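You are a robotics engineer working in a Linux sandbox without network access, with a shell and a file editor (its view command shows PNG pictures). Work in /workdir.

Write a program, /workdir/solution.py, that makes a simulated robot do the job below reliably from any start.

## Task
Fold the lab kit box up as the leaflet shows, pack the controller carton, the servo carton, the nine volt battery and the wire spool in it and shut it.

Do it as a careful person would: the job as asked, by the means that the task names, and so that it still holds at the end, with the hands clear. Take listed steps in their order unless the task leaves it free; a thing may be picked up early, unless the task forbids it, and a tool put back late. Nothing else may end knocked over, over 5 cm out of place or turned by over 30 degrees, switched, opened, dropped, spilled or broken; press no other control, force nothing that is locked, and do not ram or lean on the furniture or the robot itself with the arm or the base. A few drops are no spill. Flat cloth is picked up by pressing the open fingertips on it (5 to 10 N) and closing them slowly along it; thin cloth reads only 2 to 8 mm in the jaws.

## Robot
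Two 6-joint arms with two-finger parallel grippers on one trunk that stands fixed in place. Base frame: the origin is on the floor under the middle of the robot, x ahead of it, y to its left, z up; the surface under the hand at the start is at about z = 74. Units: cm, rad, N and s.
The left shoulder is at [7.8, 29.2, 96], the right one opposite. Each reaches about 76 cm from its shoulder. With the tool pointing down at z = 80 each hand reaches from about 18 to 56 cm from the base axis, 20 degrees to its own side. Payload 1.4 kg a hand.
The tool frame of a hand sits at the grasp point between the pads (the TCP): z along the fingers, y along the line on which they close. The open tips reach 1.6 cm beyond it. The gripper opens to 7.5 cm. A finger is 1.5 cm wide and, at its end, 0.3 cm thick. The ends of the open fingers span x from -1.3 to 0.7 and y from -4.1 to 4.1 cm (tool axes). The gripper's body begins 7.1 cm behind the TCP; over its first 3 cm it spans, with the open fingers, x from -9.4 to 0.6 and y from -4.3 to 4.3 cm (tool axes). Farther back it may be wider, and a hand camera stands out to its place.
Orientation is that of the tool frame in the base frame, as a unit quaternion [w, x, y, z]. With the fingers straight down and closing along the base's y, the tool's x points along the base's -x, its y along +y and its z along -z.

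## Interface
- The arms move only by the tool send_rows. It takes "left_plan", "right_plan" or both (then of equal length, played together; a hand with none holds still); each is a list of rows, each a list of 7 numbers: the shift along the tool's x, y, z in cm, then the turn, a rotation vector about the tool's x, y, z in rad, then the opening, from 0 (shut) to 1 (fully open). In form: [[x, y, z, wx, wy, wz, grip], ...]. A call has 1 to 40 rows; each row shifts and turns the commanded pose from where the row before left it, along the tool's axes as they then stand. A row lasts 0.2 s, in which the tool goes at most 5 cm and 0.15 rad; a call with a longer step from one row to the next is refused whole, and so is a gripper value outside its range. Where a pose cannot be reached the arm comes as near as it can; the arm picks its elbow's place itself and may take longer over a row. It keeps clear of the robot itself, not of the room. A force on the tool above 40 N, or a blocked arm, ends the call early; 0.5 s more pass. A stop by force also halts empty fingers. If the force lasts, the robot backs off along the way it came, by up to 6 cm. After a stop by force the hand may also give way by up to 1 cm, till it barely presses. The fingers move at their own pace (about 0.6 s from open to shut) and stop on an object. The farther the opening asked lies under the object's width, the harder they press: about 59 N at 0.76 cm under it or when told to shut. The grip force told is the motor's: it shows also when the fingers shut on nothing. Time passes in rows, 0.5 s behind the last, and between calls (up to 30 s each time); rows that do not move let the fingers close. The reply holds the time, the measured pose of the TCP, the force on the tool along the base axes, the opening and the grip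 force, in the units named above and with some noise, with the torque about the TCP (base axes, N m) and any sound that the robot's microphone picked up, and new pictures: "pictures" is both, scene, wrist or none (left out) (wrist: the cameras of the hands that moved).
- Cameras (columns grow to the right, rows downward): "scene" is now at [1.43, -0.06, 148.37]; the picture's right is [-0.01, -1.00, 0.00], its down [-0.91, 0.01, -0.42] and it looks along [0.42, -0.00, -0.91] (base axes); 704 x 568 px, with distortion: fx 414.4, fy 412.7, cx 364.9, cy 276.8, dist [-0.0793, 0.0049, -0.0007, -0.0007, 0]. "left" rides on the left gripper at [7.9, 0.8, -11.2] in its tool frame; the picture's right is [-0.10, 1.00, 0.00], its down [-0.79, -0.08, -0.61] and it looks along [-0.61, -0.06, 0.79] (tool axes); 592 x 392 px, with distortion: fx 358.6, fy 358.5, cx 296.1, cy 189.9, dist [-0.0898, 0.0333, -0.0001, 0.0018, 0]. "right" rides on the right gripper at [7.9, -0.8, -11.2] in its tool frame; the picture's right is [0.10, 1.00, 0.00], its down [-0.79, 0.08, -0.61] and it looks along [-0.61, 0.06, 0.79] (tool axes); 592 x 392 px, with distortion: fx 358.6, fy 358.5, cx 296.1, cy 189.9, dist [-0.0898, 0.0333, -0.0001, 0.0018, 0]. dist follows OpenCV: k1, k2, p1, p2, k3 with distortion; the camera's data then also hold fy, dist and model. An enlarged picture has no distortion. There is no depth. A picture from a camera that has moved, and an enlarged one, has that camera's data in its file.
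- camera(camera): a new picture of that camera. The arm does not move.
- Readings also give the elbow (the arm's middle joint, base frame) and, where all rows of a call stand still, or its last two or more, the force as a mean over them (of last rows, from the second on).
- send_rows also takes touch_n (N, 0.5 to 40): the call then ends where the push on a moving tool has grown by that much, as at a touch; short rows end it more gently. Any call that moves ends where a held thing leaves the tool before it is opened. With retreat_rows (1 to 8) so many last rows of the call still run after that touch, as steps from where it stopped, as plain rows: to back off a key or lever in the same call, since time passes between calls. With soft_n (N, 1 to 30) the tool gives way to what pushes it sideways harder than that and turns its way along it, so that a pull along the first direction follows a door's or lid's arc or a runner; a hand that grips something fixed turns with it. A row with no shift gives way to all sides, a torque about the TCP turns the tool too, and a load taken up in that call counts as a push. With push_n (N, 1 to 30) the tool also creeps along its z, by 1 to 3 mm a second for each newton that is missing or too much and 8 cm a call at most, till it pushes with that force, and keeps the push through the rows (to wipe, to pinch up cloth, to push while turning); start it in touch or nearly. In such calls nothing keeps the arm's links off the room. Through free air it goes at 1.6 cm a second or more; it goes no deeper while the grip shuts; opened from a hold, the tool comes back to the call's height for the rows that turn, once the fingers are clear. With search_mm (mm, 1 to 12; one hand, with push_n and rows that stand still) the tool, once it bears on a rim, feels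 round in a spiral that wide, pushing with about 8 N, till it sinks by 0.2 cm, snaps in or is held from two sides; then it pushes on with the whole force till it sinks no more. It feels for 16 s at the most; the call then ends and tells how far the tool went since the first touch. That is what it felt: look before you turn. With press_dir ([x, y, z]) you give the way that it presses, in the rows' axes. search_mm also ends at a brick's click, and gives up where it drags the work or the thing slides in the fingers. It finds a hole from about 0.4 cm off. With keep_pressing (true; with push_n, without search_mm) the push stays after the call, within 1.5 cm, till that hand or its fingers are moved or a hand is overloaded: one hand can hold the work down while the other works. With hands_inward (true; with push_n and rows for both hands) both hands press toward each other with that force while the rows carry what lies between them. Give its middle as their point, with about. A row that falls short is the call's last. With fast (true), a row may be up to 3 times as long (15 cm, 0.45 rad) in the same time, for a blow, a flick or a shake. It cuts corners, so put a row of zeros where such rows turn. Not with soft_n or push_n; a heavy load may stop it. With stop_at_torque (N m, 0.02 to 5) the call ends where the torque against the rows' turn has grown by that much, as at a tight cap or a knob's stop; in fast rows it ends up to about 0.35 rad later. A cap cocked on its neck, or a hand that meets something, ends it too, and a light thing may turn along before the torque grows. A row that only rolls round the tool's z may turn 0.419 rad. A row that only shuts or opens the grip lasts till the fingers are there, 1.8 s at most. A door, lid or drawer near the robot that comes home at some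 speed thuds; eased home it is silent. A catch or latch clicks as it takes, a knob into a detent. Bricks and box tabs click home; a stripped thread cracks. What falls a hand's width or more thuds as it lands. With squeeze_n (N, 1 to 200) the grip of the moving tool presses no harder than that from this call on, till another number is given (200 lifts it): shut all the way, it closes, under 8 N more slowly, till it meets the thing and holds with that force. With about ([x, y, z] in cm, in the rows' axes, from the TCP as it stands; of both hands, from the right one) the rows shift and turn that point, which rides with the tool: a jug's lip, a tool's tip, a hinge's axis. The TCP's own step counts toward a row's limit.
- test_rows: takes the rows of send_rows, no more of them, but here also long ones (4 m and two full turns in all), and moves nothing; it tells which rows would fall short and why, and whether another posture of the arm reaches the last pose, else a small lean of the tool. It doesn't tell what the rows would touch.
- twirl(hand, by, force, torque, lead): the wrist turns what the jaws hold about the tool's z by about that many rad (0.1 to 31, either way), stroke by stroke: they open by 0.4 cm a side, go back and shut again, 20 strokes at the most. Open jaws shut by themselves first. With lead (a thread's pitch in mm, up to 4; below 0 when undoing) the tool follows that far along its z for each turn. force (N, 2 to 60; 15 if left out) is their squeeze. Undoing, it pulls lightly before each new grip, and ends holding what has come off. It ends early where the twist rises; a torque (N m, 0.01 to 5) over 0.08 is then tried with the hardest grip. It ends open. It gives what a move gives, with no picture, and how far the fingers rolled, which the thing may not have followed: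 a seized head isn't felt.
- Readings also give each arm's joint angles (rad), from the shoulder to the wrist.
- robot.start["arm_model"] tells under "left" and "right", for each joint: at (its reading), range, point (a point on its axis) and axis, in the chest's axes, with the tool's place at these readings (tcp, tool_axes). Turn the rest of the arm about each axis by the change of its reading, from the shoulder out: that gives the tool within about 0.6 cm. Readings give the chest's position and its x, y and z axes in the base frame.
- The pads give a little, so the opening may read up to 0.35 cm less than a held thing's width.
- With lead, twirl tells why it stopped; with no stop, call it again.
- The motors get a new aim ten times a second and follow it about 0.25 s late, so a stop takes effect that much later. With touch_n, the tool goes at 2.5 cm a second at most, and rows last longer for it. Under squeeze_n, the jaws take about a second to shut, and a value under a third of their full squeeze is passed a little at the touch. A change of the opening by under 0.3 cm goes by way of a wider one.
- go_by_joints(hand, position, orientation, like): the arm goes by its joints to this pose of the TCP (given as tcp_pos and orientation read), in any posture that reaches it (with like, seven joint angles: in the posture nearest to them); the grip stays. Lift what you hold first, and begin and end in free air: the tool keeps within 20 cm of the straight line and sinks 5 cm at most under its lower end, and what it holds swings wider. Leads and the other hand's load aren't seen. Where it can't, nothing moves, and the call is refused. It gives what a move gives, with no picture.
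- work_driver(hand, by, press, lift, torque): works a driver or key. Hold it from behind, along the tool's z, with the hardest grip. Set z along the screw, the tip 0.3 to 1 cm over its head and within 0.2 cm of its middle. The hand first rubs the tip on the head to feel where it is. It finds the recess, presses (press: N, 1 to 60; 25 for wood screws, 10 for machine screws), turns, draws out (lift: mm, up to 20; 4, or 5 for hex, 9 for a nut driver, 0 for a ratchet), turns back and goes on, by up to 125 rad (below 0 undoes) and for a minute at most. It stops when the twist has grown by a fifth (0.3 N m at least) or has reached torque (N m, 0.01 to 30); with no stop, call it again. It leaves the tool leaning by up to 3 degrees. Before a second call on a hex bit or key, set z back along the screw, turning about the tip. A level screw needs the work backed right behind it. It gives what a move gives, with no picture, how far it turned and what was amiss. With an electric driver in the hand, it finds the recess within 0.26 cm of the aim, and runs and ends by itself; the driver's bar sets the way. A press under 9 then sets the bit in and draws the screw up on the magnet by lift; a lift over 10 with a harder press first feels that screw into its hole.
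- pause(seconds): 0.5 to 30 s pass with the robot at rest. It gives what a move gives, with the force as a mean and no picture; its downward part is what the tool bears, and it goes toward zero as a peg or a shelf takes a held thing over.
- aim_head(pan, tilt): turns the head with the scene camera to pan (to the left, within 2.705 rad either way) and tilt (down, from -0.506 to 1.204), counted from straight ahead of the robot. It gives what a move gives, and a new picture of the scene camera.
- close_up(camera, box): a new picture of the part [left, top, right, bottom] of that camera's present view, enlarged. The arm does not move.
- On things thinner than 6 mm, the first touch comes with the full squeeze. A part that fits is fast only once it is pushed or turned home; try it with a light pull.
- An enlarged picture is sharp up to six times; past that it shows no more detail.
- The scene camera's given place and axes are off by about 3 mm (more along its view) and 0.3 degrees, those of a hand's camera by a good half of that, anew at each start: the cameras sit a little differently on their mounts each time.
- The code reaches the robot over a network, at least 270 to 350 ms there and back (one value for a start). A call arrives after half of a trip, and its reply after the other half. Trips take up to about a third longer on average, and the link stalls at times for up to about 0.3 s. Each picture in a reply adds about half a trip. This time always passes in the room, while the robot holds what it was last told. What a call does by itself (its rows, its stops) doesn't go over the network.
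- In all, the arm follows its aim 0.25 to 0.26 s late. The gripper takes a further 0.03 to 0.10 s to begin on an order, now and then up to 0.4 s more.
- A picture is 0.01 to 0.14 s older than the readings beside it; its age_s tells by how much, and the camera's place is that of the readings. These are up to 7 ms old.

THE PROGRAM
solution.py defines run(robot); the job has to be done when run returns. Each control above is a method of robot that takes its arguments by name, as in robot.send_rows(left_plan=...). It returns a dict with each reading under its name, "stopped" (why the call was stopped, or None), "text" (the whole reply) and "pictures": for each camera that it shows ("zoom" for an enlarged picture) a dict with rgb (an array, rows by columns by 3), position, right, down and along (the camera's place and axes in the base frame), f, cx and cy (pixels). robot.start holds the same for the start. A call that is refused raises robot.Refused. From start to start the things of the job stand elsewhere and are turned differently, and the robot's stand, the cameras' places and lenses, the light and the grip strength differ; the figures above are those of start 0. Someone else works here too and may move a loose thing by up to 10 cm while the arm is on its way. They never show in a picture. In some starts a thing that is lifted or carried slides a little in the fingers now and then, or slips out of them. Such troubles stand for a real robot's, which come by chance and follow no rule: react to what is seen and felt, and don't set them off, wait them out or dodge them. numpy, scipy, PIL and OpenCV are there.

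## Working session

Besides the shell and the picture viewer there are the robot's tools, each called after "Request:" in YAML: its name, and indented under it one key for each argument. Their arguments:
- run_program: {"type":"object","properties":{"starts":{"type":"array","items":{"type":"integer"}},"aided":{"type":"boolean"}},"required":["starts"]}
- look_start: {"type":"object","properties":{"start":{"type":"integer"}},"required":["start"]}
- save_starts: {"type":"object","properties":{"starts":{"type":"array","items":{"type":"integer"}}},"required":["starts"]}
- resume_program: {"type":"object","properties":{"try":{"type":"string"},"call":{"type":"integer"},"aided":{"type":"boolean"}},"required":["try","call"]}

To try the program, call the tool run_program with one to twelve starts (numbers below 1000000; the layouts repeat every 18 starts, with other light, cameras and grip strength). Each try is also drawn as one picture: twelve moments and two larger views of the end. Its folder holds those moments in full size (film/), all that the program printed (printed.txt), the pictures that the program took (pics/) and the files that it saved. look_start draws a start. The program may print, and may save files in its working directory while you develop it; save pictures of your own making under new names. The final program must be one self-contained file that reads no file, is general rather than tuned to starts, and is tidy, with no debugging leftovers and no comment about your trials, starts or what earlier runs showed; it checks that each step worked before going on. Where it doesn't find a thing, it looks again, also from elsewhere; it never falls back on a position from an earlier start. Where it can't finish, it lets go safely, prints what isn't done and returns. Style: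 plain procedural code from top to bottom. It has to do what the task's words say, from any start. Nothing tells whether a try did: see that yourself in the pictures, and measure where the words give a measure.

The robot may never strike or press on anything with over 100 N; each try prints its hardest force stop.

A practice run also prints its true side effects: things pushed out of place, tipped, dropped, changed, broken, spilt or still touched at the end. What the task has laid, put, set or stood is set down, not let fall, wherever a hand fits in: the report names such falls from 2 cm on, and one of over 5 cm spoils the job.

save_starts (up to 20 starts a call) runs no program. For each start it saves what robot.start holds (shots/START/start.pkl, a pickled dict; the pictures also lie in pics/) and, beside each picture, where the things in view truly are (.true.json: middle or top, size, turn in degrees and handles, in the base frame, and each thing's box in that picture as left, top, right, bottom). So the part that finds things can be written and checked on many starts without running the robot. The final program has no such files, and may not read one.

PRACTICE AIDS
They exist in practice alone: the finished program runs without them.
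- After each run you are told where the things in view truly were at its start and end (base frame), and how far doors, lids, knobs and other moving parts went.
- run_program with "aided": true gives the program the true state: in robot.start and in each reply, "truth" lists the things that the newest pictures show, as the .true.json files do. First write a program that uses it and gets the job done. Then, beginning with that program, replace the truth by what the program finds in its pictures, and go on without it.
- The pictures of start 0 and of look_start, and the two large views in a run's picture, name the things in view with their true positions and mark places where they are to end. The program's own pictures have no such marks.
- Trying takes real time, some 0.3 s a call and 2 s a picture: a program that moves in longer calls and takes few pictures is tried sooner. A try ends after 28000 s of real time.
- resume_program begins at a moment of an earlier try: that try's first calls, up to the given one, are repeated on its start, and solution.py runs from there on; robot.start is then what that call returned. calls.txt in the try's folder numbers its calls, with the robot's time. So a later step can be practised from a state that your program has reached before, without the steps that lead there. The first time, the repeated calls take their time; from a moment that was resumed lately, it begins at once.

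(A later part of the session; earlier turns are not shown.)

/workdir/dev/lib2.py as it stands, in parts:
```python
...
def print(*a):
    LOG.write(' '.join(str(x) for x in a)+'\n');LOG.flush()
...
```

```bash
cd /workdir; ls runs; ls -la dev/e2[6-9].py; cat dev/mk.sh dev/res.sh dev/dry.py dev/mont.py; cat dev/st2.py; tail -n 30 dev/e17.py; tail -n 12 dev/e26.py
```

```text
002_start17
003_start17
004_start17
005_start17
006_start17
007_start17
008_start17
009_start1
009_start17
010_start17
011_start17
012_start17
013_start17
014_start17
015_start1
015_start17
016_start17
017_start17
018_start17
019_start17
020_start17
021_start17
022_start17
023_start17
024_start17
025_start17
026_start17
027_start17
028_start17
029_start17
030_start17
031_start17
032_start17
033_start17
034_start17
035_start17
036_start17
037_start17
038_start17
039_start17
040_start17
041_start17
042_start17
043_start17
044_start17
045_start17
046_start17
047_start17
048_start17
049_start17
050_start17
051_start17
052_start17
-rw-r--r-- 1 agent agent  9469 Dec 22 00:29 dev/e26.py
-rw-r--r-- 1 agent agent  9804 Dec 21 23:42 dev/e27.py
-rw-r--r-- 1 agent agent  9698 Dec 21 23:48 dev/e28.py
-rw-r--r-- 1 agent agent 10180 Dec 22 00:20 dev/e29.py
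#!/bin/bash
# mk.sh exp.py [run mark]
cd /workdir/dev; cat kin.py lib2.py $1 > ../solution.py
if [ -n "$2" ]; then python3 -c "
import glob,pickle
b=open(glob.glob('/workdir/runs/$2*/mark_$3.pkl')[0],'rb').read();print('STATE=',repr(b))
import sys;print('call',pickle.loads(b)['calls'],file=sys.stderr)" >> ../solution.py; fi; python3 -m py_compile ../solution.py; date
#!/bin/bash
# usage: res.sh cols width
cd /workdir/runs; cd $(ls | tail -1); cat log.txt; python3 /workdir/dev/mont.py ${1:-4} ${2:-440} p??_*.png; date
import sys,pickle,os
os.chdir('/tmp');g={'__name__':'x'};exec(open('/workdir/solution.py').read(),g);g['DRY']=True
class R:
    Refused=Exception
    start=pickle.load(open('/workdir/shots/17/start.pkl','rb'))
import json
R.start['truth']=[]
T=json.load(open('/workdir/shots/17/pics/000_scene.true.json'));T=T if isinstance(T,list) else T['things']
R.start['truth']=T if 'STATE' not in g else [t for t in T if 'lab kit' not in t['name']]
g['run'](R());print(open('/tmp/log.txt').read(),'time',g['S']['r']['time_s'])
import sys
from PIL import Image,ImageDraw
import os
def mont(files,out,cols=3,w=None):
    ims=[Image.open(f).convert('RGB') for f in files]
    if w: ims=[i.resize((w,int(i.height*w/i.width)),Image.LANCZOS) for i in ims]
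    W=max(i.width for i in ims);H=max(i.height for i in ims)
    M=Image.new('RGB',(W*min(cols,len(ims)),H*((len(ims)+cols-1)//cols)))
    for k,i in enumerate(ims):
        ImageDraw.Draw(i).text((3,2),os.path.basename(files[k])[:-4],fill=(255,255,0))
        M.paste(i,(k%cols*W,k//cols*H))
    M.save(out)
if __name__=='__main__': mont(sys.argv[3:],'/tmp/a.png',int(sys.argv[1]),int(sys.argv[2]))
Z=np.array([0,0,1.])
def lean(d,t):
    "turn that leans the hand's body by t degrees toward the level direction d"
    return rot(np.cross(Z,np.array(d,float)/np.linalg.norm(d)),np.radians(t))
def hold_down(o,p,R,F=20):
    move(**{o:[W(np.add(p,(0,0,8)),R,g=0)]+press(o,p,R,F)})
def let_up(o,p,R,z=9):
    return [W(p,R),W(np.add(p,(0,0,z)),R)]
def fold_flat(h,c,d,L,R0,o,hp,HR,over,k=1.,Fo=3.5,wait=30,tag=''):
    c=np.array(c,float);d=np.array(d,float);off=(.6*np.sign(np.round(-R0[2,0],2)),.25*np.sign(-R0[:,1]@d),1.6)
    def P(r,z,t,Fr=0,Fz=0,v=.5): return W(c+r*d+z*Z,lean(d,t)@R0,off,k*(-Fr*d+Fz*Z),g=0,v=v)
    def arc(a,r,t,Fr,Ft,v=.4):
        x,n=cs(a);return P(r*x-.14*n,r*n+.14-.14*x,t,Fr*x+Ft*n,-Fr*n+Ft*x,v)
    move(**{h:[P(L+1.2,7,5,v=3),P(L+1.2,1.2,5,v=2),P(L+1.2,0,5,0,-2,.35),P(L,0,5,6,-3,.4)]},tag=tag+' in')
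    move(**{h:[arc(0,L,5,13,-2),arc(3,L,5,13,1.5,.3),arc(15,L,5,13,4.5,.3),arc(26,L,5,13,5,.3),arc(40,L,5,12,5,.3)],o:[W(hp,HR,F=5*k*d-22*Z)]},hold=3,tag=tag+' lift')
    move(**{h:[arc(28,L+.3,5,0,0,1),P(L+1.3,1.2,10,v=1),P(L+1.1,.1,10,0,-1)],o:W(hp,HR,F=3*k*d-20*Z)},tag=tag+' out')
    move(**{h:[P(L-.2,.1,10,3,0,.5),arc(8,L-.3,15,7,2.5),arc(22,L-.4,25,7,4),P(L*.52,L*.47,25,6,0),arc(80,L-1.1,25,0,3.5,.6)]},tag=tag+' up')
    move(**{h:[arc(a,L-1.1,t,0,3.5,.7) for a,t in ((100,25),(120,20),(135,15)) if a<over]+[arc(over,L-1.1,10,0,Fo,.7)],o:W(hp,HR,F=-12*Z)},hold=wait,tag=tag+' over')
    move(**{h:[arc(a,L-1.1,t,0,0,1.2) for a,t in ((125,15),(100,20),(70,20)) if a<over]+[P(2,8,20,v=2)]},tag=tag+' rel')

def az(a): return frame([0,0,-1],[*cs(a),0])
def away(h): return A((30,36*SIDE[h],90),lean((0,SIDE[h],0),10)@az(180),v=4.5,j=True,g=0)
def shift(h,name,to):
    t=S['T'][name];p=np.array([*t['centre'][:2],74.25]);to=np.array([*to,74.25])
    R=max((az(t['yaw']+k) for k in (0,180)),key=lambda R:ik(h,p,R)[1])
    move(**{h:[A(p+8*Z,R,g=1,j=True,v=4),A(p,R,v=1.5)]});move(**{h:[A(p,R,g=0)]},hold=4,tag='grip '+name,squeeze_n=25)
    move(**{h:[A(p+3*Z,R),A(to+3*Z,az(180)),A(to,az(180),v=1)]});move(**{h:[A(to,az(180),g=1)]*4+[A(to+8*Z,az(180))]},squeeze_n=200)
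def drag(h,p,R,poses):
    p=np.array(p,float);out=np.array([np.sign(p[0])*.3,0,0])
    move(**{h:[W(p+out+6*Z,R,g=.4,j=True,v=4),W(p+out,R,v=1.2),W(p,R,g=0)]},hold=4,tag='take')
    for c,yaw in poses:
        S['box']=(np.array([*c,74.]),rz(yaw));move(**{h:W(p+.1*Z,R,v=1.2)},hold=2,tag='drag')
    move(**{h:[W(p,R,g=.35)]*4+[W(p+6*Z,R)]},tag='drop');rebox()
def ear(h,s,e,flip,skew,tilt,over=135,wait=20):
    c=np.array([9.65*s,7.31*e,0]);tag='lr'[s>0]+'fb'[e>0]+'e';M=lambda a:ry(3*s)@rz(s*e*a)
    R=lean((0,-e,0),tilt)@az(90*e*flip)
    def P(a,b,g,dz=0,v=1): return W(c+M(a)@(0,3.5*e,2.4)+dz*Z,M(b)@R,g=g,v=v)
    move(**{h:[dict(P(-3,skew,.45,6,4),j=True),P(-3,skew,.45,v=1.5),P(skew/2,skew,.2),P(skew/2,skew,.2),P(skew,skew,0)]},hold=3,tag=tag+' in')
    move(**{h:[P(a,a,0) for a in range(45,over+1,15)]},hold=wait,tag=tag)
    move(**{h:[P(a,a,0) for a in range(over-15,89,-15)]+[P(85,85,.3)]*3+[P(85,85,.3,6,2)]},tag=tag+' rel')
def front(h,R0,steps):
    def P(v,z,t,F=(0,0),g=0,sp=.8): return W((0,v,z),lean((0,-1,0),t)@R0,(0,(3.75*g+.2*(g==0))*np.sign(R0[1,1]),1.6),(0,*F),g=g,v=sp)
    def arc(c,a,r,t,Fr,Ft,sp=.6): x,n=cs(a);return P(c-r*x-.14*n,r*n+.14-.14*x,t,(Fr*x+Ft*n,-Fr*n+Ft*x),0,sp)
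    c=-7.65;L=11.15
    if 0 in steps:
        move(**{h:[dict(P(-20,7,5,sp=4),j=True),P(-20,1.2,5,sp=2),P(-20,0,5,(0,-2),sp=.35),P(-18.8,0,5,(5,-2.5),sp=.4)]},tag='in')
        move(**{h:[arc(c,0,L,5,7,-2),arc(c,3,L,5,7,.7,.3),arc(c,10,L,5,7,2,.4),arc(c,16,L-.1,25,6,2,.4),arc(c,20,L-.2,50,5,2,.4)]},tag='lean')
        move(**{h:[arc(c,30,L-1.2,50,3,2.5,.4),arc(c,47,L-1.8,45,0,2.5)]},hold=15,tag='45');tipzoom(h,TIP,'45',70)
        if ang('fw')[0]<15: return
        move(**{h:[arc(c,15,L-1.8,45,0,0,1.2),P(-20,2,30,sp=1.5),P(-20,2,0)]},tag='rel');mark('set')
    def edge(e,w,t,F,d,k=1.3):
        x,n=cs(e);c,m=cs(w);a,b=cs(min(e,100-t));return P(-7.65-5.32*c-5.8*x+k*cs(max(e,100-t))[0]-.15*n,.14+5.32*m+5.8*n-k*cs(max(e,100-t))[1]-.15*x*(e>100),t,np.multiply(F,cs(-d)),sp=.4)
    c=-12.9;L=4.5
    if 1 in steps:
        move(**{h:[P(-20,3,0),edge(28,18,0,0,0),edge(30,16,0,7,15),edge(42,14,0,9,20)]},tag='e40')
        move(**{h:[edge(60,14,-5,8,22)]},tag='e60')
        move(**{h:[edge(80,14,-12,6,24),edge(100,14,-20,5.5,28)]},tag='e100')
        move(**{h:[edge(120,14,-20,5.5,38)]},tag='e120');snap('e120',(0,-8,0),60)
        if sum(ang('wt','iw'))<50: return
        move(**{h:[edge(140,12,-10,6,55)]},tag='e140')
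        move(**{h:[edge(155,8,0,6,68),edge(168,4,5,6,80)]},hold=25,tag='e168');snap('e168',(0,-8,0),60)
        move(**{h:[edge(e,15,10,0,0) for e in (150,125,100)]+[P(-16,5,25,sp=2)]},tag='trel');mark('top')
    c=-7.65;L=5.75
    if 2 in steps:
        move(**{h:[P(-15,1,25,sp=2),P(-15,.15,35,(0,-1),sp=.35),P(-13,.15,35,(3,0),sp=.4)]},tag='w in')
        move(**{h:[arc(c,10,L-.8,40,4,3,.4),arc(c,25,L-1.2,45,3,4.5,.4)]},tag='w25')
        move(**{h:[arc(c,45,L-1.4,45,2,4.5,.4)]},tag='w45');snap('w45',(0,-8,0),60)
        if ang('fw')[0]<25: return
        move(**{h:[arc(c,65,L-1.5,40,1,5,.4),arc(c,86,L-1.7,25,0,5,.4)]},hold=25,tag='w86');snap('w86',(0,-8,0),60)
        move(**{h:[arc(c,50,4,40,0,0),P(-13,4,40,sp=1.5),P(-14,9,35,sp=2)]},tag='wrel');mark('wall')
    def a2(w,a,t,F,r=4.3,gap=None):
        a=a+w-90;x,n=cs(a);c,k=cs(w);v=-7.65-5.32*c+.67*a/180+r*n+.15*x;z=.14+5.32*k+r*x+.15*n
        return P(v,z,t,F,min(.9,(v+7.8+3.5*c)/cs(t)[0]/7.5 if gap is None else gap/7.5))
    if 3 in steps:
        move(**{h:[P(-9,11,30,g=.75,sp=2)]*3+[a2(55,100,30,(0,0),gap=5.6)]},tag='over')
        move(**{h:[a2(65,112,25,(1,-1),gap=5.2),a2(80,115,15,(3,-2),gap=4.8)]},tag='r115');snap('r115',(0,-5,0),60)
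        move(**{h:[a2(82,125,8,(3,-3)),a2(84,135,0,(3,-3))]},tag='r135');snap('r135',(0,-5,0),60)
        if sum(ang('wt','iw'))<120: return
        move(**{h:[a2(85,145,0,(3,-3)),a2(86,155,0,(3,-3)),a2(87,165,0,(3,-3))]},tag='r165');snap('r165',(0,-5,0),60)
        move(**{h:[a2(89,172,0,(3,-2)),a2(90,180,0,(3,-2)),P(-7.1,1.2,0,(3,-2),.07)]},hold=8,tag='home');snap('home',(0,-5,0),60)
        move(**{h:[P(-6,1.4,0,g=.35)]*3+[P(-6,8,0,g=.35,sp=2)]},tag='free');return True
HR=lean((.3,1,0),28)@az(10);hp=np.array((0,3,.28));WR=lean((.4,1,0),28)@az(0);WP=np.array((1.2,-10,.28))
def front2(h,R0):
    def P(v,z,t,F=(0,0),g=0,sp=.8): return W((0,v,z),lean((0,-1,0),t)@R0,(0,(3.75*g+.2*(g==0))*np.sign(R0[1,1]),1.6),(0,*F),g=g,v=sp)
    def arc(a,r,t,Fr,Ft,sp=.6): x,n=cs(a);return P(-7.65-r*x-.14*n,r*n+.14-.14*x,t,(Fr*x+Ft*n,-Fr*n+Ft*x),0,sp)
    L=11.15
    move(**{h:[dict(P(-20,7,5,sp=4),j=True),P(-20,1.2,5,sp=2),P(-20,0,5,(0,-2),sp=.35),P(-18.8,0,5,(5,-2.5),sp=.4)]},tag='in')
    move(**{h:[arc(0,L,5,7,-2),arc(3,L,5,7,.7,.3),arc(10,L,5,7,2,.4),arc(16,L-.1,25,6,2,.4),arc(20,L-.2,50,5,2,.4)]},tag='lean')
    move(**{h:[arc(30,L-1.2,50,3,2.5,.4),arc(47,L-1.8,45,0,2.5),arc(65,L-2.5,35,0,2.5),arc(80,L-3,35,0,2.5)]},tag='80');mark('f80')
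    return ang('fw')[0]>50
def roll(h,R0):
    def P(v,z,t,F=(0,0),g=0,sp=.6): return W((0,v,z),lean((0,-1,0),t)@R0,(0,3.75*g*np.sign(R0[1,1]),1.6),(0,*F),g=g,v=sp)
    def a2(a,t,F,r=4.4,gap=None):
        x,n=cs(a);v=-7.65+.67*a/180+r*n+.15*x;z=5.45+r*x+.15*n
        return P(v,z,t,F,min(.85,(v+7.9)/cs(t)[0]/7.5 if gap is None else gap/7.5))
    move(**{h:[P(-9,7.9,35,(2,0),g) for g in (0,.1,.2,.3,.4,.5,.6,.7,.8)]},tag='open')
    move(**{h:[a2(0,35,(2,0),3.6,gap=6),a2(10,35,(4,-.5),4.1,gap=6),a2(45,35,(4.5,-4),gap=6)]},tag='r45')
    move(**{h:[a2(70,30,(2.5,-5),gap=6),a2(90,25,(1,-5.5))]},tag='r90');snap('r90',(0,-5,0),60)
    move(**{h:[a2(100,20,(1,-5.5)),a2(110,15,(1,-5.5))]},tag='r110')
    move(**{h:[a2(120,10,(1.5,-5.5)),a2(130,5,(2,-5))]},tag='r130');snap('r130',(0,-5,0),60)
    if sum(ang('wt','iw'))<110: return
    move(**{h:[a2(140,0,(2,-5)),a2(150,0,(2,-4)),a2(160,0,(2,-3))]},tag='r160');snap('r160',(0,-5,0),60)
    move(**{h:[a2(170,0,(2,-2)),a2(180,0,(2,-2)),P(-7.1,1.2,0,(2,-2),.07)]},hold=8,tag='home');snap('home',(0,-5,0),60)
    move(**{h:[P(-6,1.4,0,g=.35)]*3+[P(-6,8,0,g=.35,sp=2)]},tag='free');return True
    move(**{h:[a2(0,35,(2,0),3.6,gap=6),a2(10,35,(4,-.5),4.1,gap=6),a2(45,35,(4.5,-4),gap=6)]},tag='r45')
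    move(**{h:[a2(70,30,(2.5,-5),gap=6),a2(90,25,(1,-5.5))]},tag='r90');snap('r90',(0,-5,0),60)
    move(**{h:[a2(100,20,(1,-5.5)),a2(110,15,(1,-5.5))]},tag='r110')
    move(**{h:[a2(120,10,(1.5,-5.5)),a2(130,5,(2,-5))]},tag='r130');snap('r130',(0,-5,0),60)
    if sum(ang('wt','iw'))<110: return
    move(**{h:[a2(140,0,(2,-5)),a2(150,0,(2,-4)),a2(160,0,(2,-3))]},tag='r160');snap('r160',(0,-5,0),60)
    move(**{h:[a2(170,0,(2,-2)),a2(180,0,(2,-2)),P(-7.1,1.2,0,(2,-2),.07)]},hold=8,tag='home');snap('home',(0,-5,0),60)
    move(**{h:[P(-6,1.4,0,g=.35)]*3+[P(-6,8,0,g=.35,sp=2)]},tag='free');return True
def run(robot):
    robot=init(robot);truth(robot.start)
    for s,h,o in ((1,'right','left'),(-1,'left','right')):
        Rh=lean((-s,0,0),22)@D;ph=np.array((-3.5*s,0,.28));d=np.array([s,0,0])
        move(**{o:W(ph+9*Z,Rh,g=0),h:W((13*s,0,9),D,g=0)});hold_down(o,ph,Rh,12)
        def arc(a,t,F,b=0): x,n=cs(a);X,N=cs(a+b);return W((9.65+4.2*x+.14*n)*d+(.14+4.2*n-.14*x)*Z,lean(d,t)@D,(0,.25*s,1.6),F*(-N*d+X*Z),v=.7)
        move(**{h:[arc(70,20,0),arc(100,25,2),arc(120,20,3),arc(137,10,4)]},tag='137')
        for F,a in ((9,142),(14,146),(19,149)): move(**{h:arc(a,10,F,10)},hold=4 if F<19 else 35,tag='F%d'%F)
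        move(**{h:[arc(135,10,0),arc(100,20,0),arc(70,20,0),W((12*s,0,9),D)]},tag='rel')
        move(**{o:let_up(o,ph,Rh)});rebox()
    S['T'].setdefault('nvb',dict(centre=[34.3,-15.4],yaw=24));S['T'].setdefault('ws',dict(centre=[43.7,-24.8],yaw=0))
    shift('right','nvb',(28,-43));shift('right','ws',(38,-43));move(right=away('right'))
    drag('left',(-9.65,-3,2.6),rx(15)@D,[((38,4),-135),((37,4),-180)]);mark('turned')
    Rh=lean((.3,1,0),22)@az(20);ph=np.array((0,10.5,.28));hold_down('right',ph,Rh,15)
    ear('left',-1,-1,1,0,0,150);ear('left',1,-1,-1,20,0,150)
    move(right=let_up('right',ph,Rh));rebox()
    HL=lean((.3,-1,0),22)@az(-20);hl=np.array((0,-11,.28));move(right=away('right'),left=W(hl+9*Z,HL,g=0,j=True));hold_down('left',hl,HL,15)
    ear('right',-1,1,1,0,0,150);ear('right',1,1,-1,20,0,150)
    move(left=let_up('left',hl,HL));rebox();snap('ears',half=75);mark('ears')
    move(left=away('left'),right=W(hp+9*Z,HR,g=0,j=True));hold_down('right',hp,HR,23)
    if not front2('left',az(0)) or not roll('left',az(0)): return
    move(right=let_up('right',hp,HR));rebox();move(right=away('right'),left=away('left'));snap('front',half=75);mark('front')
    move(right=[U(100,11.5,35,2,5.46),U(108,12,35,2,5.46)],hold=5,tag='114')
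    move(left=[W(p,R0)]+[W(p,R0,g=.4)]*3+[W(p+3*Z,R0),W((0,-12,9),lean((0,-1,0),25)@R0,g=0),W((0,-11,10),lean((0,-1,0),55)@R0)],tag='off');snap('off',(0,3,5),90)
    move(right=[U(130,12,30,1.5,5.46),U(145,10.5,30,1.5,5.46),U(158,9,30,1.5,5.46)],tag='158');snap('158',(0,0,5),70)
    T=lean((0,-1,0),55)@R0
    move(left=[W((-2,-9,8.2),T),W((-2,-5.8,8.2),T,F=(0,1,0),v=.6)],tag='tuck')
    move(right=U(170,9,30,2,5.46,.4),left=W((-2,-6.3,6.4),T,F=(0,1,0)),tag='170');snap('170',(0,0,5),70)
    move(left=[W((-2,-10,7.5),T),away('left')]);move(right=[U(179,10.5,25,4,5.46,.4)],tag='179');move(right=[U(180,12,20,10,5.46,.4)],hold=3,tag='180');snap('180',(0,0,5),70)
    move(right=[U(180,12,20,0,5.46),W((0,-3,14),lean(V,20)@R0),away('right')]);snap('shut',(0,0,5),70);mark('shut')
def run(robot):
    robot=init(robot);truth(robot.start);rebox()
    anchor();seat('left',0)
    lidwork();close()
```

```bash
cd /workdir; cat dev/vis0.py dev/cal0.py; cat runs/052_start17/log.txt | tail -40; ls runs/052_start17
```

```text
import numpy as np,cv2,pickle,glob,sys
from kin import *
from scipy.ndimage import map_coordinates as mc
np.set_printoptions(precision=2,suppress=True,linewidth=200)
def proj(p,P):
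    d=np.asarray(P,float)-p['position'];z=d@p['along'];x=d@p['right']/z;y=d@p['down']/z
    if 'dist' in p:
        k1,k2,p1,p2,k3=p['dist'];r2=np.minimum(x*x+y*y,2);k=1+k1*r2+k2*r2*r2
        x,y=x*k+2*p1*x*y+p2*(r2+2*x*x),y*k+p1*(r2+2*y*y)+2*p2*x*y
    return np.where((z>1)[...,None],np.stack([p['f']*x+p['cx'],p.get('fy',p['f'])*y+p['cy']],-1),-1e4)
CH=[[(0,-18.8),(3.55,-18.8)],[(3.75,-19.13),(6.95,-19.13)],[(7.15,-18.8),(9.1,-18.8),(9.36,-14)],[(10.2,-13.38),(13.85,-13.38),(14.8,-11.5),(14.8,-7.6)],[(14.97,-7.3),(14.97,7.3)],[(14.8,7.6),(14.8,11.5),(13.85,13.38),(12,13.38)],[(11.85,15.3),(12.9,16.9),(13.74,18.55),(13.74,25),(9.6,26.64)],[(8.62,27.6),(7.59,31.92),(0,31.92)]]
def outline(step=.5):
    P=[];N=[]
    for c in CH:
        for a,b in zip(c,c[1:]):
            a,b=np.array(a,float),np.array(b,float);L=np.linalg.norm(b-a);n=max(1,int(L/step));t=(b-a)/L
            for f in (np.arange(n)+.5)/n:
                for s in (1,-1):
                    p=a+f*(b-a);P.append([s*p[0],p[1],.28]);N.append([s*t[1],-t[0],0])
    return np.array(P),np.array(N)
OP,ON=outline()
def cardness(rgb):
    f=cv2.GaussianBlur(rgb.astype(np.float32),(0,0),.7)+2;c=np.log(f[...,0]/f[...,2]);g=f.mean(2)
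    dark=cv2.morphologyEx((g<80).astype(np.uint8),cv2.MORPH_OPEN,np.ones((5,5)));dark=cv2.dilate(dark,np.ones((5,5)))>0
    v=c[~dark];lo,hi=np.percentile(v,[10,70])
    for _ in range(8): t=(lo+hi)/2;lo,hi=np.median(v[v<t]),np.median(v[v>=t])
    C=np.clip((c-lo)/(hi-lo),0,1);gc=np.median(g[(C>.8)&~dark]);C*=np.clip((g/gc-.4)/.35,0,1)
    return C,dark
def sample(I,uv,c=0): return mc(I,[uv[...,1],uv[...,0]],order=1,cval=c)
def fit(pic,o,R,free=range(6),prior=(1,1,1,.07,.07,.07),show=None):
    "rigid correction (about the camera) of the model"
    C,dark=cardness(pic['rgb']);bad=dark.astype(np.float32);c0=np.array(pic['position']);pic={k:np.array(v) for k,v in pic.items() if k in('position','right','down','along','f','fy','cx','cy','dist')}
    P=o+OP@R.T;N=ON@R.T
    def T(x,P): return c0+x[:3]+(P-c0)@Rot.from_rotvec(x[3:]).as_matrix().T
    a,b=proj(pic,P-.7*N),proj(pic,P+.7*N);Cb=np.where(dark,0,C-.5)
    best=max(((sample(Cb,a+(i,j)).sum()-sample(Cb,b+(i,j)).sum(),i,j) for i in range(-48,49,4) for j in range(-48,49,4)))
    x=np.r_[0,0,0,(best[1]*pic['down']-best[2]*pic['right'])/pic['f']]
    for rad in (16,12,8,6,4,3,3):
        uv=proj(pic,T(x,P));t=proj(pic,T(x,P+.05*np.cross(R[:,2],N)))-uv;n=np.c_[t[:,1],-t[:,0]];n/=np.linalg.norm(n,axis=1)[:,None]+1e-9
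        n*=np.sign(((proj(pic,T(x,P+.05*N))-uv)*n).sum(1))[:,None]
        s=np.arange(-rad-2,rad+2.1,.5);Q=uv[:,None]+s[:,None]*n[:,None];V=sample(C,Q);M=sample(bad,Q,1)>.1
        G=np.where(M[:,:-8]|M[:,8:],0,V[:,:-8]-V[:,8:]);k=G.argmax(1);ok=G.max(1)>.55
        d=s[k]+np.array([np.trapezoid((v[i:i+9]-v[i+8])/max(.1,v[i]-v[i+8]),dx=.5) for v,i in zip(V,k)])
        J=np.stack([((proj(pic,T(x+1e-4*e,P))-uv)*n).sum(1)/1e-4 for e in np.eye(6)],1)[ok];d=d[ok];dx=np.zeros(6)
        for it in range(6):
            w=1/(1+((d-J@dx)/(rad/4))**2);H=(J.T*w)@J/4+np.diag(1/np.array(prior)**2);dx=np.linalg.solve(H,(J.T*w)@d/4-x/np.array(prior)**2)
        x=x+dx
    if show:
        im=cv2.resize(pic_rgb[0],None,fx=2,fy=2)
        for u,k in zip(proj(pic,T(x,P)),ok): cv2.circle(im,(int(2*u[0]+.5),int(2*u[1]+.5)),1,(0,255,0) if k else (255,0,0),-1)
        cv2.imwrite(show,im[...,::-1])
    return x,H,ok.sum(),np.median(abs(d-J@dx))
pic_rgb=[None]
if __name__=='__main__':
  for run in sys.argv[1:]:
    out=[]
    for f in sorted(glob.glob('../runs/%s/p??_[lr]*.pkl'%run)):
        pic=pickle.load(open(f,'rb'));h=f.split('_')[-1][:-4];b=[t for t in pic['reply']['truth'] if t['name']=='lab kit box'][0];pic_rgb[0]=pic['rgb']
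        x,H,n,res=fit(pic,np.array([*b['centre'][:2],74.]),rot((0,0,1),np.radians(b['yaw'])),show='/tmp/f%s.png'%f.split('/')[-1][1:3])
        r=pic['last'];c0=np.array(pic['position']);Q=Rot.from_rotvec(x[3:]).as_matrix();p=np.array(r[h+'_tcp_pos'])
        tp=c0+Q.T@(p-c0-x[:3]);q=np.delete(r[h+'_joint angles'],2);R=Rot.from_quat(r[h+'_orientation'],scalar_first=True).as_matrix()
        sd=np.sqrt(np.diag(np.linalg.inv(H)))
        print(h[0],q,'dp',tp-p,'dw(tool)',np.degrees(-R.T@x[3:]),n,'%.2f'%res,'sd %.2f'%np.linalg.norm(sd[:3]))
        out.append((h,q,p,R,c0,x,H))
    pickle.dump(out,open('/tmp/cal_%s.pkl'%run,'wb'))
from vis0 import *
for run in ('015_start17','015_start1'):
  out=pickle.load(open('/tmp/cal_%s.pkl'%run,'rb'))
  for h in SIDE:
    O=[o for o in out if o[0]==h];rows=[];ql=None
    for _,q,p,R,c0,x,H in O:
        P,_,A=fk(h,q);piv=P[[0,1,2,3,4,4]]
        Jq=np.r_[np.cross(A,c0-piv).T,A.T]       # camera twist per joint offset
        sg=np.zeros(6) if ql is None else np.sign(q-ql);ql=q
        grav=sum(m*np.cross(A,c-piv)[:,2]*(np.arange(6)<=k) for m,c,k in((1.5,(P[1]+P[2])/2,1),(1,(P[2]+P[3])/2,2),(.4,P[3],3),(.4,P[4],4),(.7,P[4]+R@[0,0,6],5)))*-.098
        rows.append((Jq,np.kron(np.eye(2),R),Jq*sg,Jq*grav,np.r_[np.eye(3),np.zeros((3,3))],-x,H,p-c0))
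    for name,use,sd in(('off',[0],[.03]),('off+cam',[0,1],[.03,[.15]*3+[.003]*3]),('+back',[0,1,2],[.03,[.15]*3+[.003]*3,.005]),('+grav+T',[0,1,2,3,4],[.03,[.15]*3+[.003]*3,.005,.003,.1])):
        X=[np.hstack([r[k] for k in use]) for r in rows];pr=np.concatenate([np.ones(rows[0][k].shape[1])*s for k,s in zip(use,sd)])
        Hs=[np.linalg.inv(np.linalg.inv(r[6])/16+np.diag([.03]*3+[.001]*3)**2) for r in rows]
        b=np.linalg.solve(sum(x.T@H@x for x,H in zip(X,Hs))+np.diag(pr**-2.),sum(x.T@H@r[5] for x,H,r in zip(X,Hs,rows)))
        E=np.array([r[5]-x@b for x,r in zip(X,rows)]);dp=np.array([e[:3]+np.cross(e[3:],r[7]) for e,r in zip(E,rows)])
        print(run,h[0],name,'rms',dp.std(0),np.degrees(E[:,3:]).std(0),'off',np.degrees(b[:6]))
        if name=='+grav+T':print('     cam',b[6:9],np.degrees(b[9:12]),'back',np.degrees(b[12:18]),'grav',b[18:24]*1e3,b[24:])
take l (-0.0,-7.0,3.6) e(-0.0,0.3,0.1) F(-1,-0,2) g0.9 | (37.1,3.6,74.2) -180  iw 93.4
lid in r (0.0,31.6,-0.1) e(0.0,-0.3,-0.1) F(3,7,4) g3.5 |  
lid lift r (-0.1,28.9,10.4) e(-0.1,-0.3,-0.1) F(5,8,3) g3.5 | (37.1,3.6,74.1) -180  lf 4.3 l 24.6
lid out r (-0.1,34.5,1.0) e(-0.1,0.1,0.0) F(4,-3,2) g0.0 | (37.1,3.6,74.2) -180  lf 1.3 l 7.5
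lid up r (-0.0,8.4,16.4) e(-0.0,-0.0,-0.1) F(2,2,-1) g0.0 | (37.1,3.6,74.2) -180 1 lf 2.5 l 96.0
lid free r (-0.2,29.2,13.4) e(-0.2,0.1,-0.1) F(4,-3,-0) g0.0 | (37.1,3.6,74.2) -180  l 48.9
drag l (0.2,-7.1,3.4) e(0.2,0.2,-0.1) F(5,1,11) g0.9 | (41.6,9.7,74.2) 160  
llw in r (-12.4,19.4,7.3) e(-0.3,-0.1,-0.1) F(-3,-1,0) g0.2 |  
llw r (-6.4,18.7,8.1) e(0.1,0.1,-0.0) F(-2,-3,1) g0.2 |  llw 153.7 lf -19.9
llw rel r (-9.2,21.0,13.5) e(-0.1,-0.0,0.1) F(-3,-3,-0) g2.6 |  llw 90.2 lf -8.3
drag l (0.1,-7.1,3.4) e(0.1,0.2,-0.1) F(2,1,11) g0.9 | (43.6,9.6,74.2) 169  
rlw in r (11.6,18.5,8.4) e(-0.0,0.1,-0.0) F(-1,1,0) g0.2 |  rlw 30.8
rlw r (6.8,18.9,8.0) e(0.3,0.2,-0.1) F(4,3,2) g0.3 | (43.7,9.7,74.2) 169  rlw 146.2 l 45.6 lf -17.7
rlw rel r (9.1,21.1,13.5) e(0.0,-0.0,0.1) F(-1,-1,-2) g2.6 |  rlw 85.8 lf -0.8 l 46.7
drag l (-0.3,-7.3,3.4) e(-0.3,-0.0,-0.1) F(-5,1,13) g0.9 | (39.1,7.0,74.2) 178  
  [1 wings] t=576  
lf in r (0.5,23.8,11.5) e(-0.0,-0.1,-0.1) F(1,1,1) g0.2 |  
bw r (0.2,14.3,18.8) e(-0.3,-1.0,-0.7) F(2,3,-4) g0.2 | (39.1,6.3,74.7) 178 4 wt 89.4 lf 12.4 iw 91.2 fw 90.5 l 68.7
  [2 bw] t=590  
lf r (0.3,25.1,7.4) e(-0.2,-0.0,0.6) F(1,4,2) g0.2 | (39.1,6.3,74.3) 178 1 wt 87.4 lf 122.2 iw 93.1 l 28.7 bw -5.1
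lf rel r (0.4,20.3,18.0) e(-0.1,-0.0,0.1) F(3,5,-2) g3.0 |  lf 69.8 l 46.1
  [3 flap] t=603  
drag l (-0.0,-7.2,3.4) e(-0.0,0.1,-0.1) F(4,-1,12) g0.9 | (40.0,4.9,74.2) 171  bw -0.7
MARK lid 180
around r (-0.1,28.9,4.9) e(-0.1,-0.1,-0.1) F(2,-2,2) g0.0 |  
up r (-0.1,8.0,16.6) e(-0.1,-0.6,0.5) F(5,4,-1) g0.0 |  l 49.1
  [4 up] t=619  
114 r (3.0,3.7,17.2) e(-0.0,-0.6,0.2) F(3,4,-1) g0.0 |  
off l (0.1,-11.0,10.0) e(0.1,-0.0,-0.0) F(4,2,1) g0.0 |  
  [5 off] t=627  
158 r (3.0,-0.4,8.8) e(-0.0,0.1,-0.4) F(0,0,1) g0.0 |  
  [6 158] t=631  
tuck l (-2.0,-5.6,8.1) e(0.0,0.2,-0.1) F(-4,-1,0) g0.0 |  
170 l (-2.1,-6.1,6.4) e(-0.1,0.2,-0.0) F(-1,-1,1) g0.0 r (3.2,-0.6,6.6) e(0.2,0.6,-0.9) F(1,2,2) g0.0 |  
  [7 170] t=636  
179 r (3.4,-1.3,4.2) e(0.4,1.5,-1.8) F(4,5,-1) g0.0 |  
180 r (4.1,-0.7,1.5) e(1.1,3.6,-4.4) F(3,3,0) g0.0 |  
  [8 180] t=644  
  [9 shut] t=650  
MARK shut 197
calls.txt
film
film.png
log.txt
mark_lid.pkl
mark_shut.pkl
p01_wings.pkl
p01_wings.png
p02_bw.pkl
p02_bw.png
p03_flap.pkl
p03_flap.png
p04_up.pkl
p04_up.png
p05_off.pkl
p05_off.png
p06_158.pkl
p06_158.png
p07_170.pkl
p07_170.png
p08_180.pkl
p08_180.png
p09_shut.pkl
p09_shut.png
pics
printed.txt
solution.py
```

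```bash
cd /workdir/runs/052_start17; python3 /workdir/dev/mont.py 2 700 p01_wings.png p02_bw.png p03_flap.png p04_up.png; python3 -c "
import pickle
p=pickle.load(open('p03_flap.pkl','rb'))
for t in p['reply']['truth']: print({k:v for k,v in t.items() if k!='box'})
"
```

```text
{'name': 'lab kit box', 'centre': [39.1, 6.3, 74.3], 'size': [19.3, 15.3, 0.3], 'yaw': 178.0, 'tilt': 1, 'foot_top_z': [74.0, 74.6]}
{'name': 'controller carton', 'centre': [34.1, 37.4, 75.0], 'size': [7.5, 5.2, 2.0], 'yaw': 147.0, 'tilt': 0, 'foot_top_z': [74.0, 76.0]}
{'name': 'lab kit box inside', 'top': [39.1, 6.1, 74.5], 'size': [16.6, 11.6], 'yaw': 178.0}
{'name': 'servo carton', 'centre': [45.9, 29.2, 75.0], 'size': [5.6, 3.8, 2.0], 'yaw': 92.0, 'tilt': 0, 'foot_top_z': [74.0, 76.0]}
{'name': 'nine volt battery', 'centre': [28.0, -43.2, 74.8], 'size': [4.8, 2.6, 1.7], 'yaw': 0.0, 'tilt': 0, 'foot_top_z': [74.0, 75.7]}
{'name': 'wire spool', 'centre': [38.3, -43.1, 75.0], 'size': [4.8, 4.8, 2.0], 'yaw': -179.0, 'tilt': 0, 'foot_top_z': [74.0, 76.0]}
{'name': 'lab kit box wall top', 'centre': [39.3, 13.7, 79.5], 'moves': 'turns', 'axis': [1.0, -0.03, 0.0], 'pivot': [39.3, 14.1, 79.4], 'now': 87.4, 'shut_open': [90.0, 0.0]}
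{'name': 'lab kit box inner wall', 'centre': [39.3, 13.4, 76.9], 'handles': [[39.3, 13.3, 75.1]], 'moves': 'turns', 'axis': [1.0, -0.03, 0.0], 'pivot': [39.3, 13.4, 79.5], 'now': 93.1, 'shut_open': [90.0, 0.0]}
{'name': 'lab kit box front wall', 'centre': [39.3, 14.0, 76.8], 'moves': 'turns', 'axis': [1.0, -0.03, 0.0], 'pivot': [39.3, 13.9, 74.1], 'now': 89.5, 'shut_open': [90.0, 0.0]}
{'name': 'lab kit box lid flap', 'centre': [38.3, -15.5, 86.9], 'handles': [[38.4, -14.9, 88.2]], 'moves': 'turns', 'axis': [-1.0, 0.03, 0.0], 'pivot': [38.3, -16.5, 84.9], 'now': 69.8, 'shut_open': [90.0, 0.0]}
{'name': 'lab kit box left side', 'centre': [48.7, 6.0, 77.0], 'moves': 'turns', 'axis': [-0.03, -1.0, 0.02], 'pivot': [48.7, 6.0, 74.3], 'now': 90.2, 'shut_open': [90.0, 0.0]}
{'name': 'lab kit box right side', 'centre': [29.4, 6.7, 77.0], 'moves': 'turns', 'axis': [0.03, 1.0, -0.02], 'pivot': [29.4, 6.6, 74.3], 'now': 90.1, 'shut_open': [90.0, 0.0]}
{'name': 'lab kit box lid', 'centre': [38.5, -11.6, 79.7], 'moves': 'turns', 'axis': [-1.0, 0.03, 0.0], 'pivot': [38.6, -6.7, 74.5], 'now': 46.1, 'shut_open': [90.0, 0.0]}
{'name': 'lab kit box right lid wing', 'centre': [29.2, -10.0, 81.3], 'handles': [[29.1, -9.7, 83.4]], 'moves': 'turns', 'axis': [0.02, 0.69, -0.73], 'pivot': [29.3, -11.3, 79.7], 'now': 85.7, 'shut_open': [90.0, 0.0]}
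{'name': 'lab kit box left lid wing', 'centre': [47.7, -10.7, 81.3], 'handles': [[47.7, -10.3, 83.4]], 'moves': 'turns', 'axis': [-0.02, -0.69, 0.73], 'pivot': [47.7, -11.9, 79.7], 'now': 90.1, 'shut_open': [90.0, 0.0]}
{'name': 'lab kit box left back ear', 'centre': [45.6, -1.7, 77.1], 'handles': [[43.3, -2.0, 76.1]], 'moves': 'turns', 'axis': [0.0, -0.02, -1.0], 'pivot': [48.5, -1.3, 77.2], 'now': 80.9, 'shut_open': [90.0, 0.0]}
```

View /tmp/a.png

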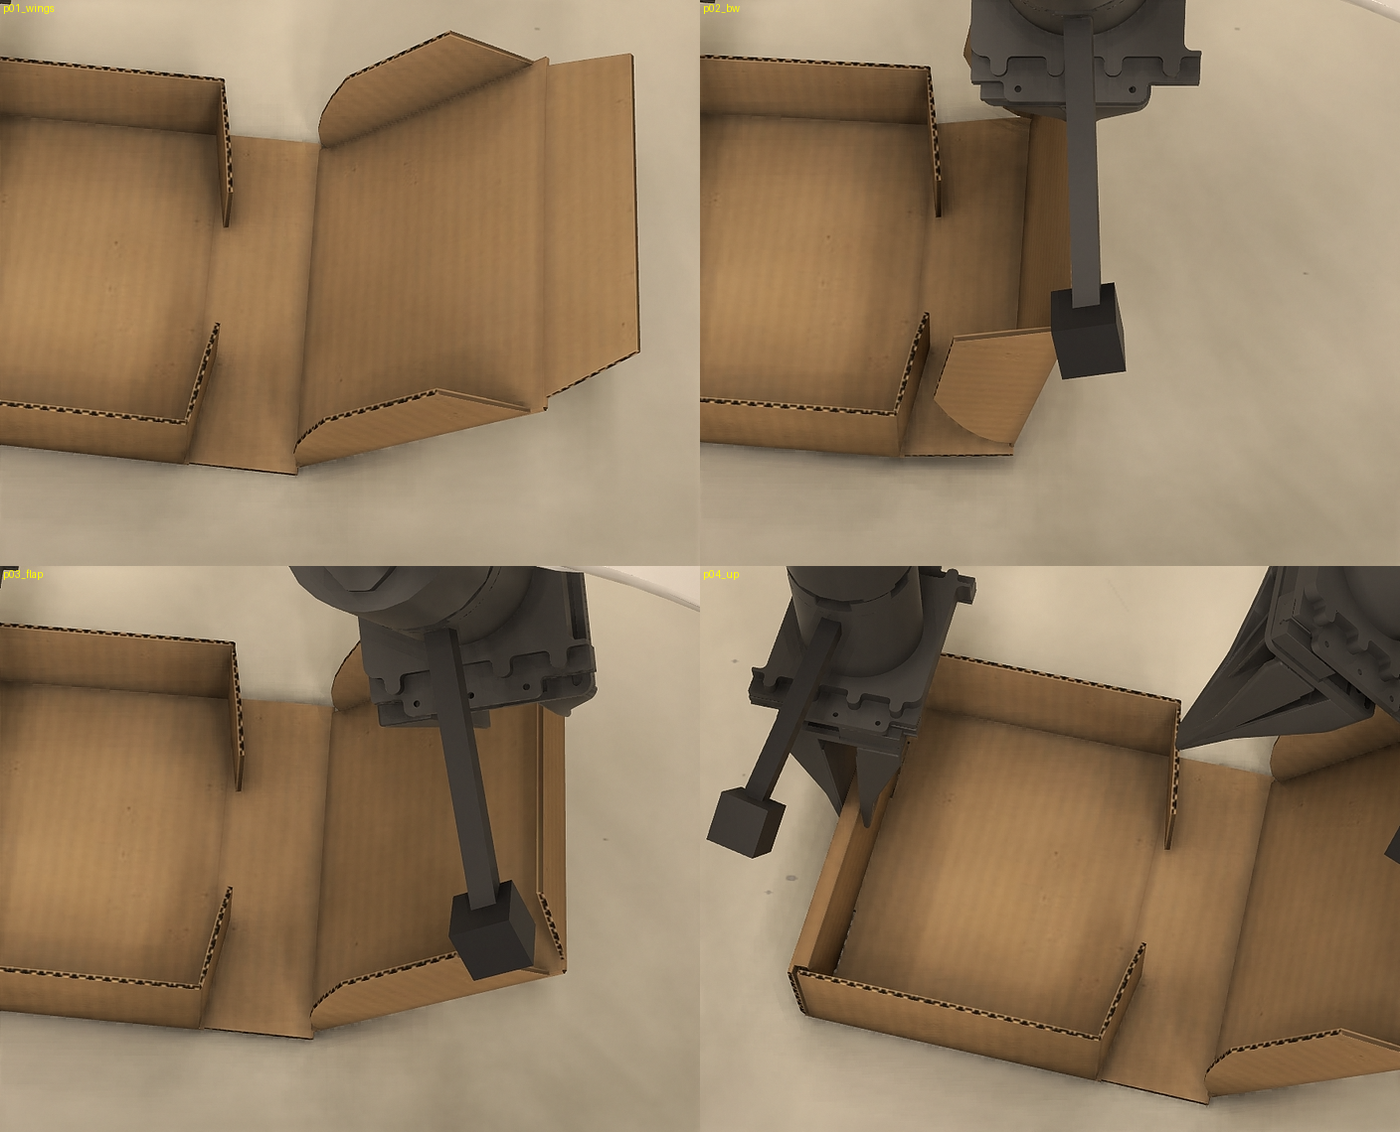

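```bash
cd /workdir; cat dev/t.py | head -40; for r in runs/00[2-9]*17 runs/01[0-4]*; do echo "== $r: $(grep -o "tag='[a-zA-Z ]*" $r/solution.py | cut -c6- | sort -u | tr '\n' ',' | cut -c1-150)"; done; grep -il "drag\|slide" runs/0[01]*/solution.py
```

```text
def run(robot):
    robot=init(robot);truth(robot.start)
    move(left=away('left'),right=W(WP+9*Z,WR,g=0,j=True));hold_down('right',WP,WR,17)
    if not front('left',az(0),(1,2,3)): return
    move(right=let_up('right',hp,HR));rebox();move(right=away('right'),left=away('left'));snap('front',half=75);mark('front')
== runs/002_start17: 
== runs/003_start17: ,
== runs/004_start17: ,
== runs/005_start17: ,arc,down,hold,in,
== runs/006_start17: ,arc,down,hold,in,
== runs/007_start17: ,down,hold,in,up,
== runs/008_start17: ,hold,in,rel,up,
== runs/009_start17: ,
== runs/010_start17: ,down,hold,in,over,press,rel,
== runs/011_start17: ,
== runs/012_start17: ,
== runs/013_start17: ,back,fold,lift,rel,under,
== runs/014_start17: ,
runs/016_start17/solution.py
```

```bash
cd /workdir; python3 -c "
import json
for n in range(18):
    T=json.load(open('shots/%d/pics/000_scene.true.json'%n));T=T if isinstance(T,list) else T['things']
    print(n,' '.join('%s(%.0f,%.0f,%.0f)'%(''.join(w[0] for w in t['name'].split()),*t['centre'][:2],t['yaw']) for t in T if 'yaw' in t and 'centre' in t))
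"; python3 dev/mont.py 6 330 $(for n in $(seq 0 17); do echo shots/$n/pics/000_scene.png; done)
```

```text
0 lkb(35,5,-63) cc(48,33,7) sc(27,33,98) nvb(24,-19,8) ws(43,-33,70)
1 lkb(44,-3,-90) cc(47,19,73) sc(29,23,162) nvb(37,-27,-122) ws(54,-24,45)
2 lkb(40,1,-56) cc(34,37,170) sc(30,27,51) nvb(25,-34,154) ws(33,-26,-180)
3 lkb(49,-4,-151) cc(38,34,49) sc(25,7,138) nvb(32,-21,-46) ws(29,-37,-41)
4 lkb(47,5,-172) cc(29,24,-66) sc(37,29,87) nvb(33,-24,-99) ws(24,-21,-148)
5 lkb(44,-10,-140) cc(53,17,62) sc(34,12,-9) nvb(30,-33,-35) ws(39,-36,-167)
6 lkb(35,-6,-93) cc(56,15,65) sc(38,20,109) nvb(36,-31,119) ws(44,-29,-168)
7 lkb(35,4,-107) cc(34,39,41) sc(46,23,-2) nvb(40,-21,-133) ws(24,-18,99)
8 lkb(36,4,-62) cc(44,29,39) sc(21,26,-111) nvb(45,-24,74) ws(28,-31,-121)
9 lkb(32,-1,-103) cc(43,24,143) sc(27,22,31) nvb(41,-41,-1) ws(43,-27,-128)
10 lkb(40,-2,-92) cc(48,36,-101) sc(53,20,-23) nvb(34,-26,-46) ws(50,-26,127)
11 lkb(32,10,-77) cc(30,34,-11) sc(39,47,-99) nvb(54,-24,-152) ws(51,-11,-136)
12 lkb(37,-3,-100) cc(26,30,-31) sc(19,19,168) nvb(28,-22,94) ws(18,-21,73)
13 lkb(39,5,-133) cc(46,30,-180) sc(37,33,-162) nvb(41,-24,-106) ws(30,-20,171)
14 lkb(39,-4,-79) cc(32,35,-151) sc(42,20,-138) nvb(29,-28,153) ws(21,-23,137)
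15 lkb(40,4,-166) cc(38,43,-162) sc(33,29,-101) nvb(21,-7,169) ws(25,-24,53)
16 lkb(39,-4,-69) cc(34,14,-178) sc(28,24,-111) nvb(42,-42,132) ws(27,-29,-98)
17 lkb(42,5,-85) cc(34,37,147) sc(46,29,92) nvb(34,-15,24) ws(44,-25,-83)
```

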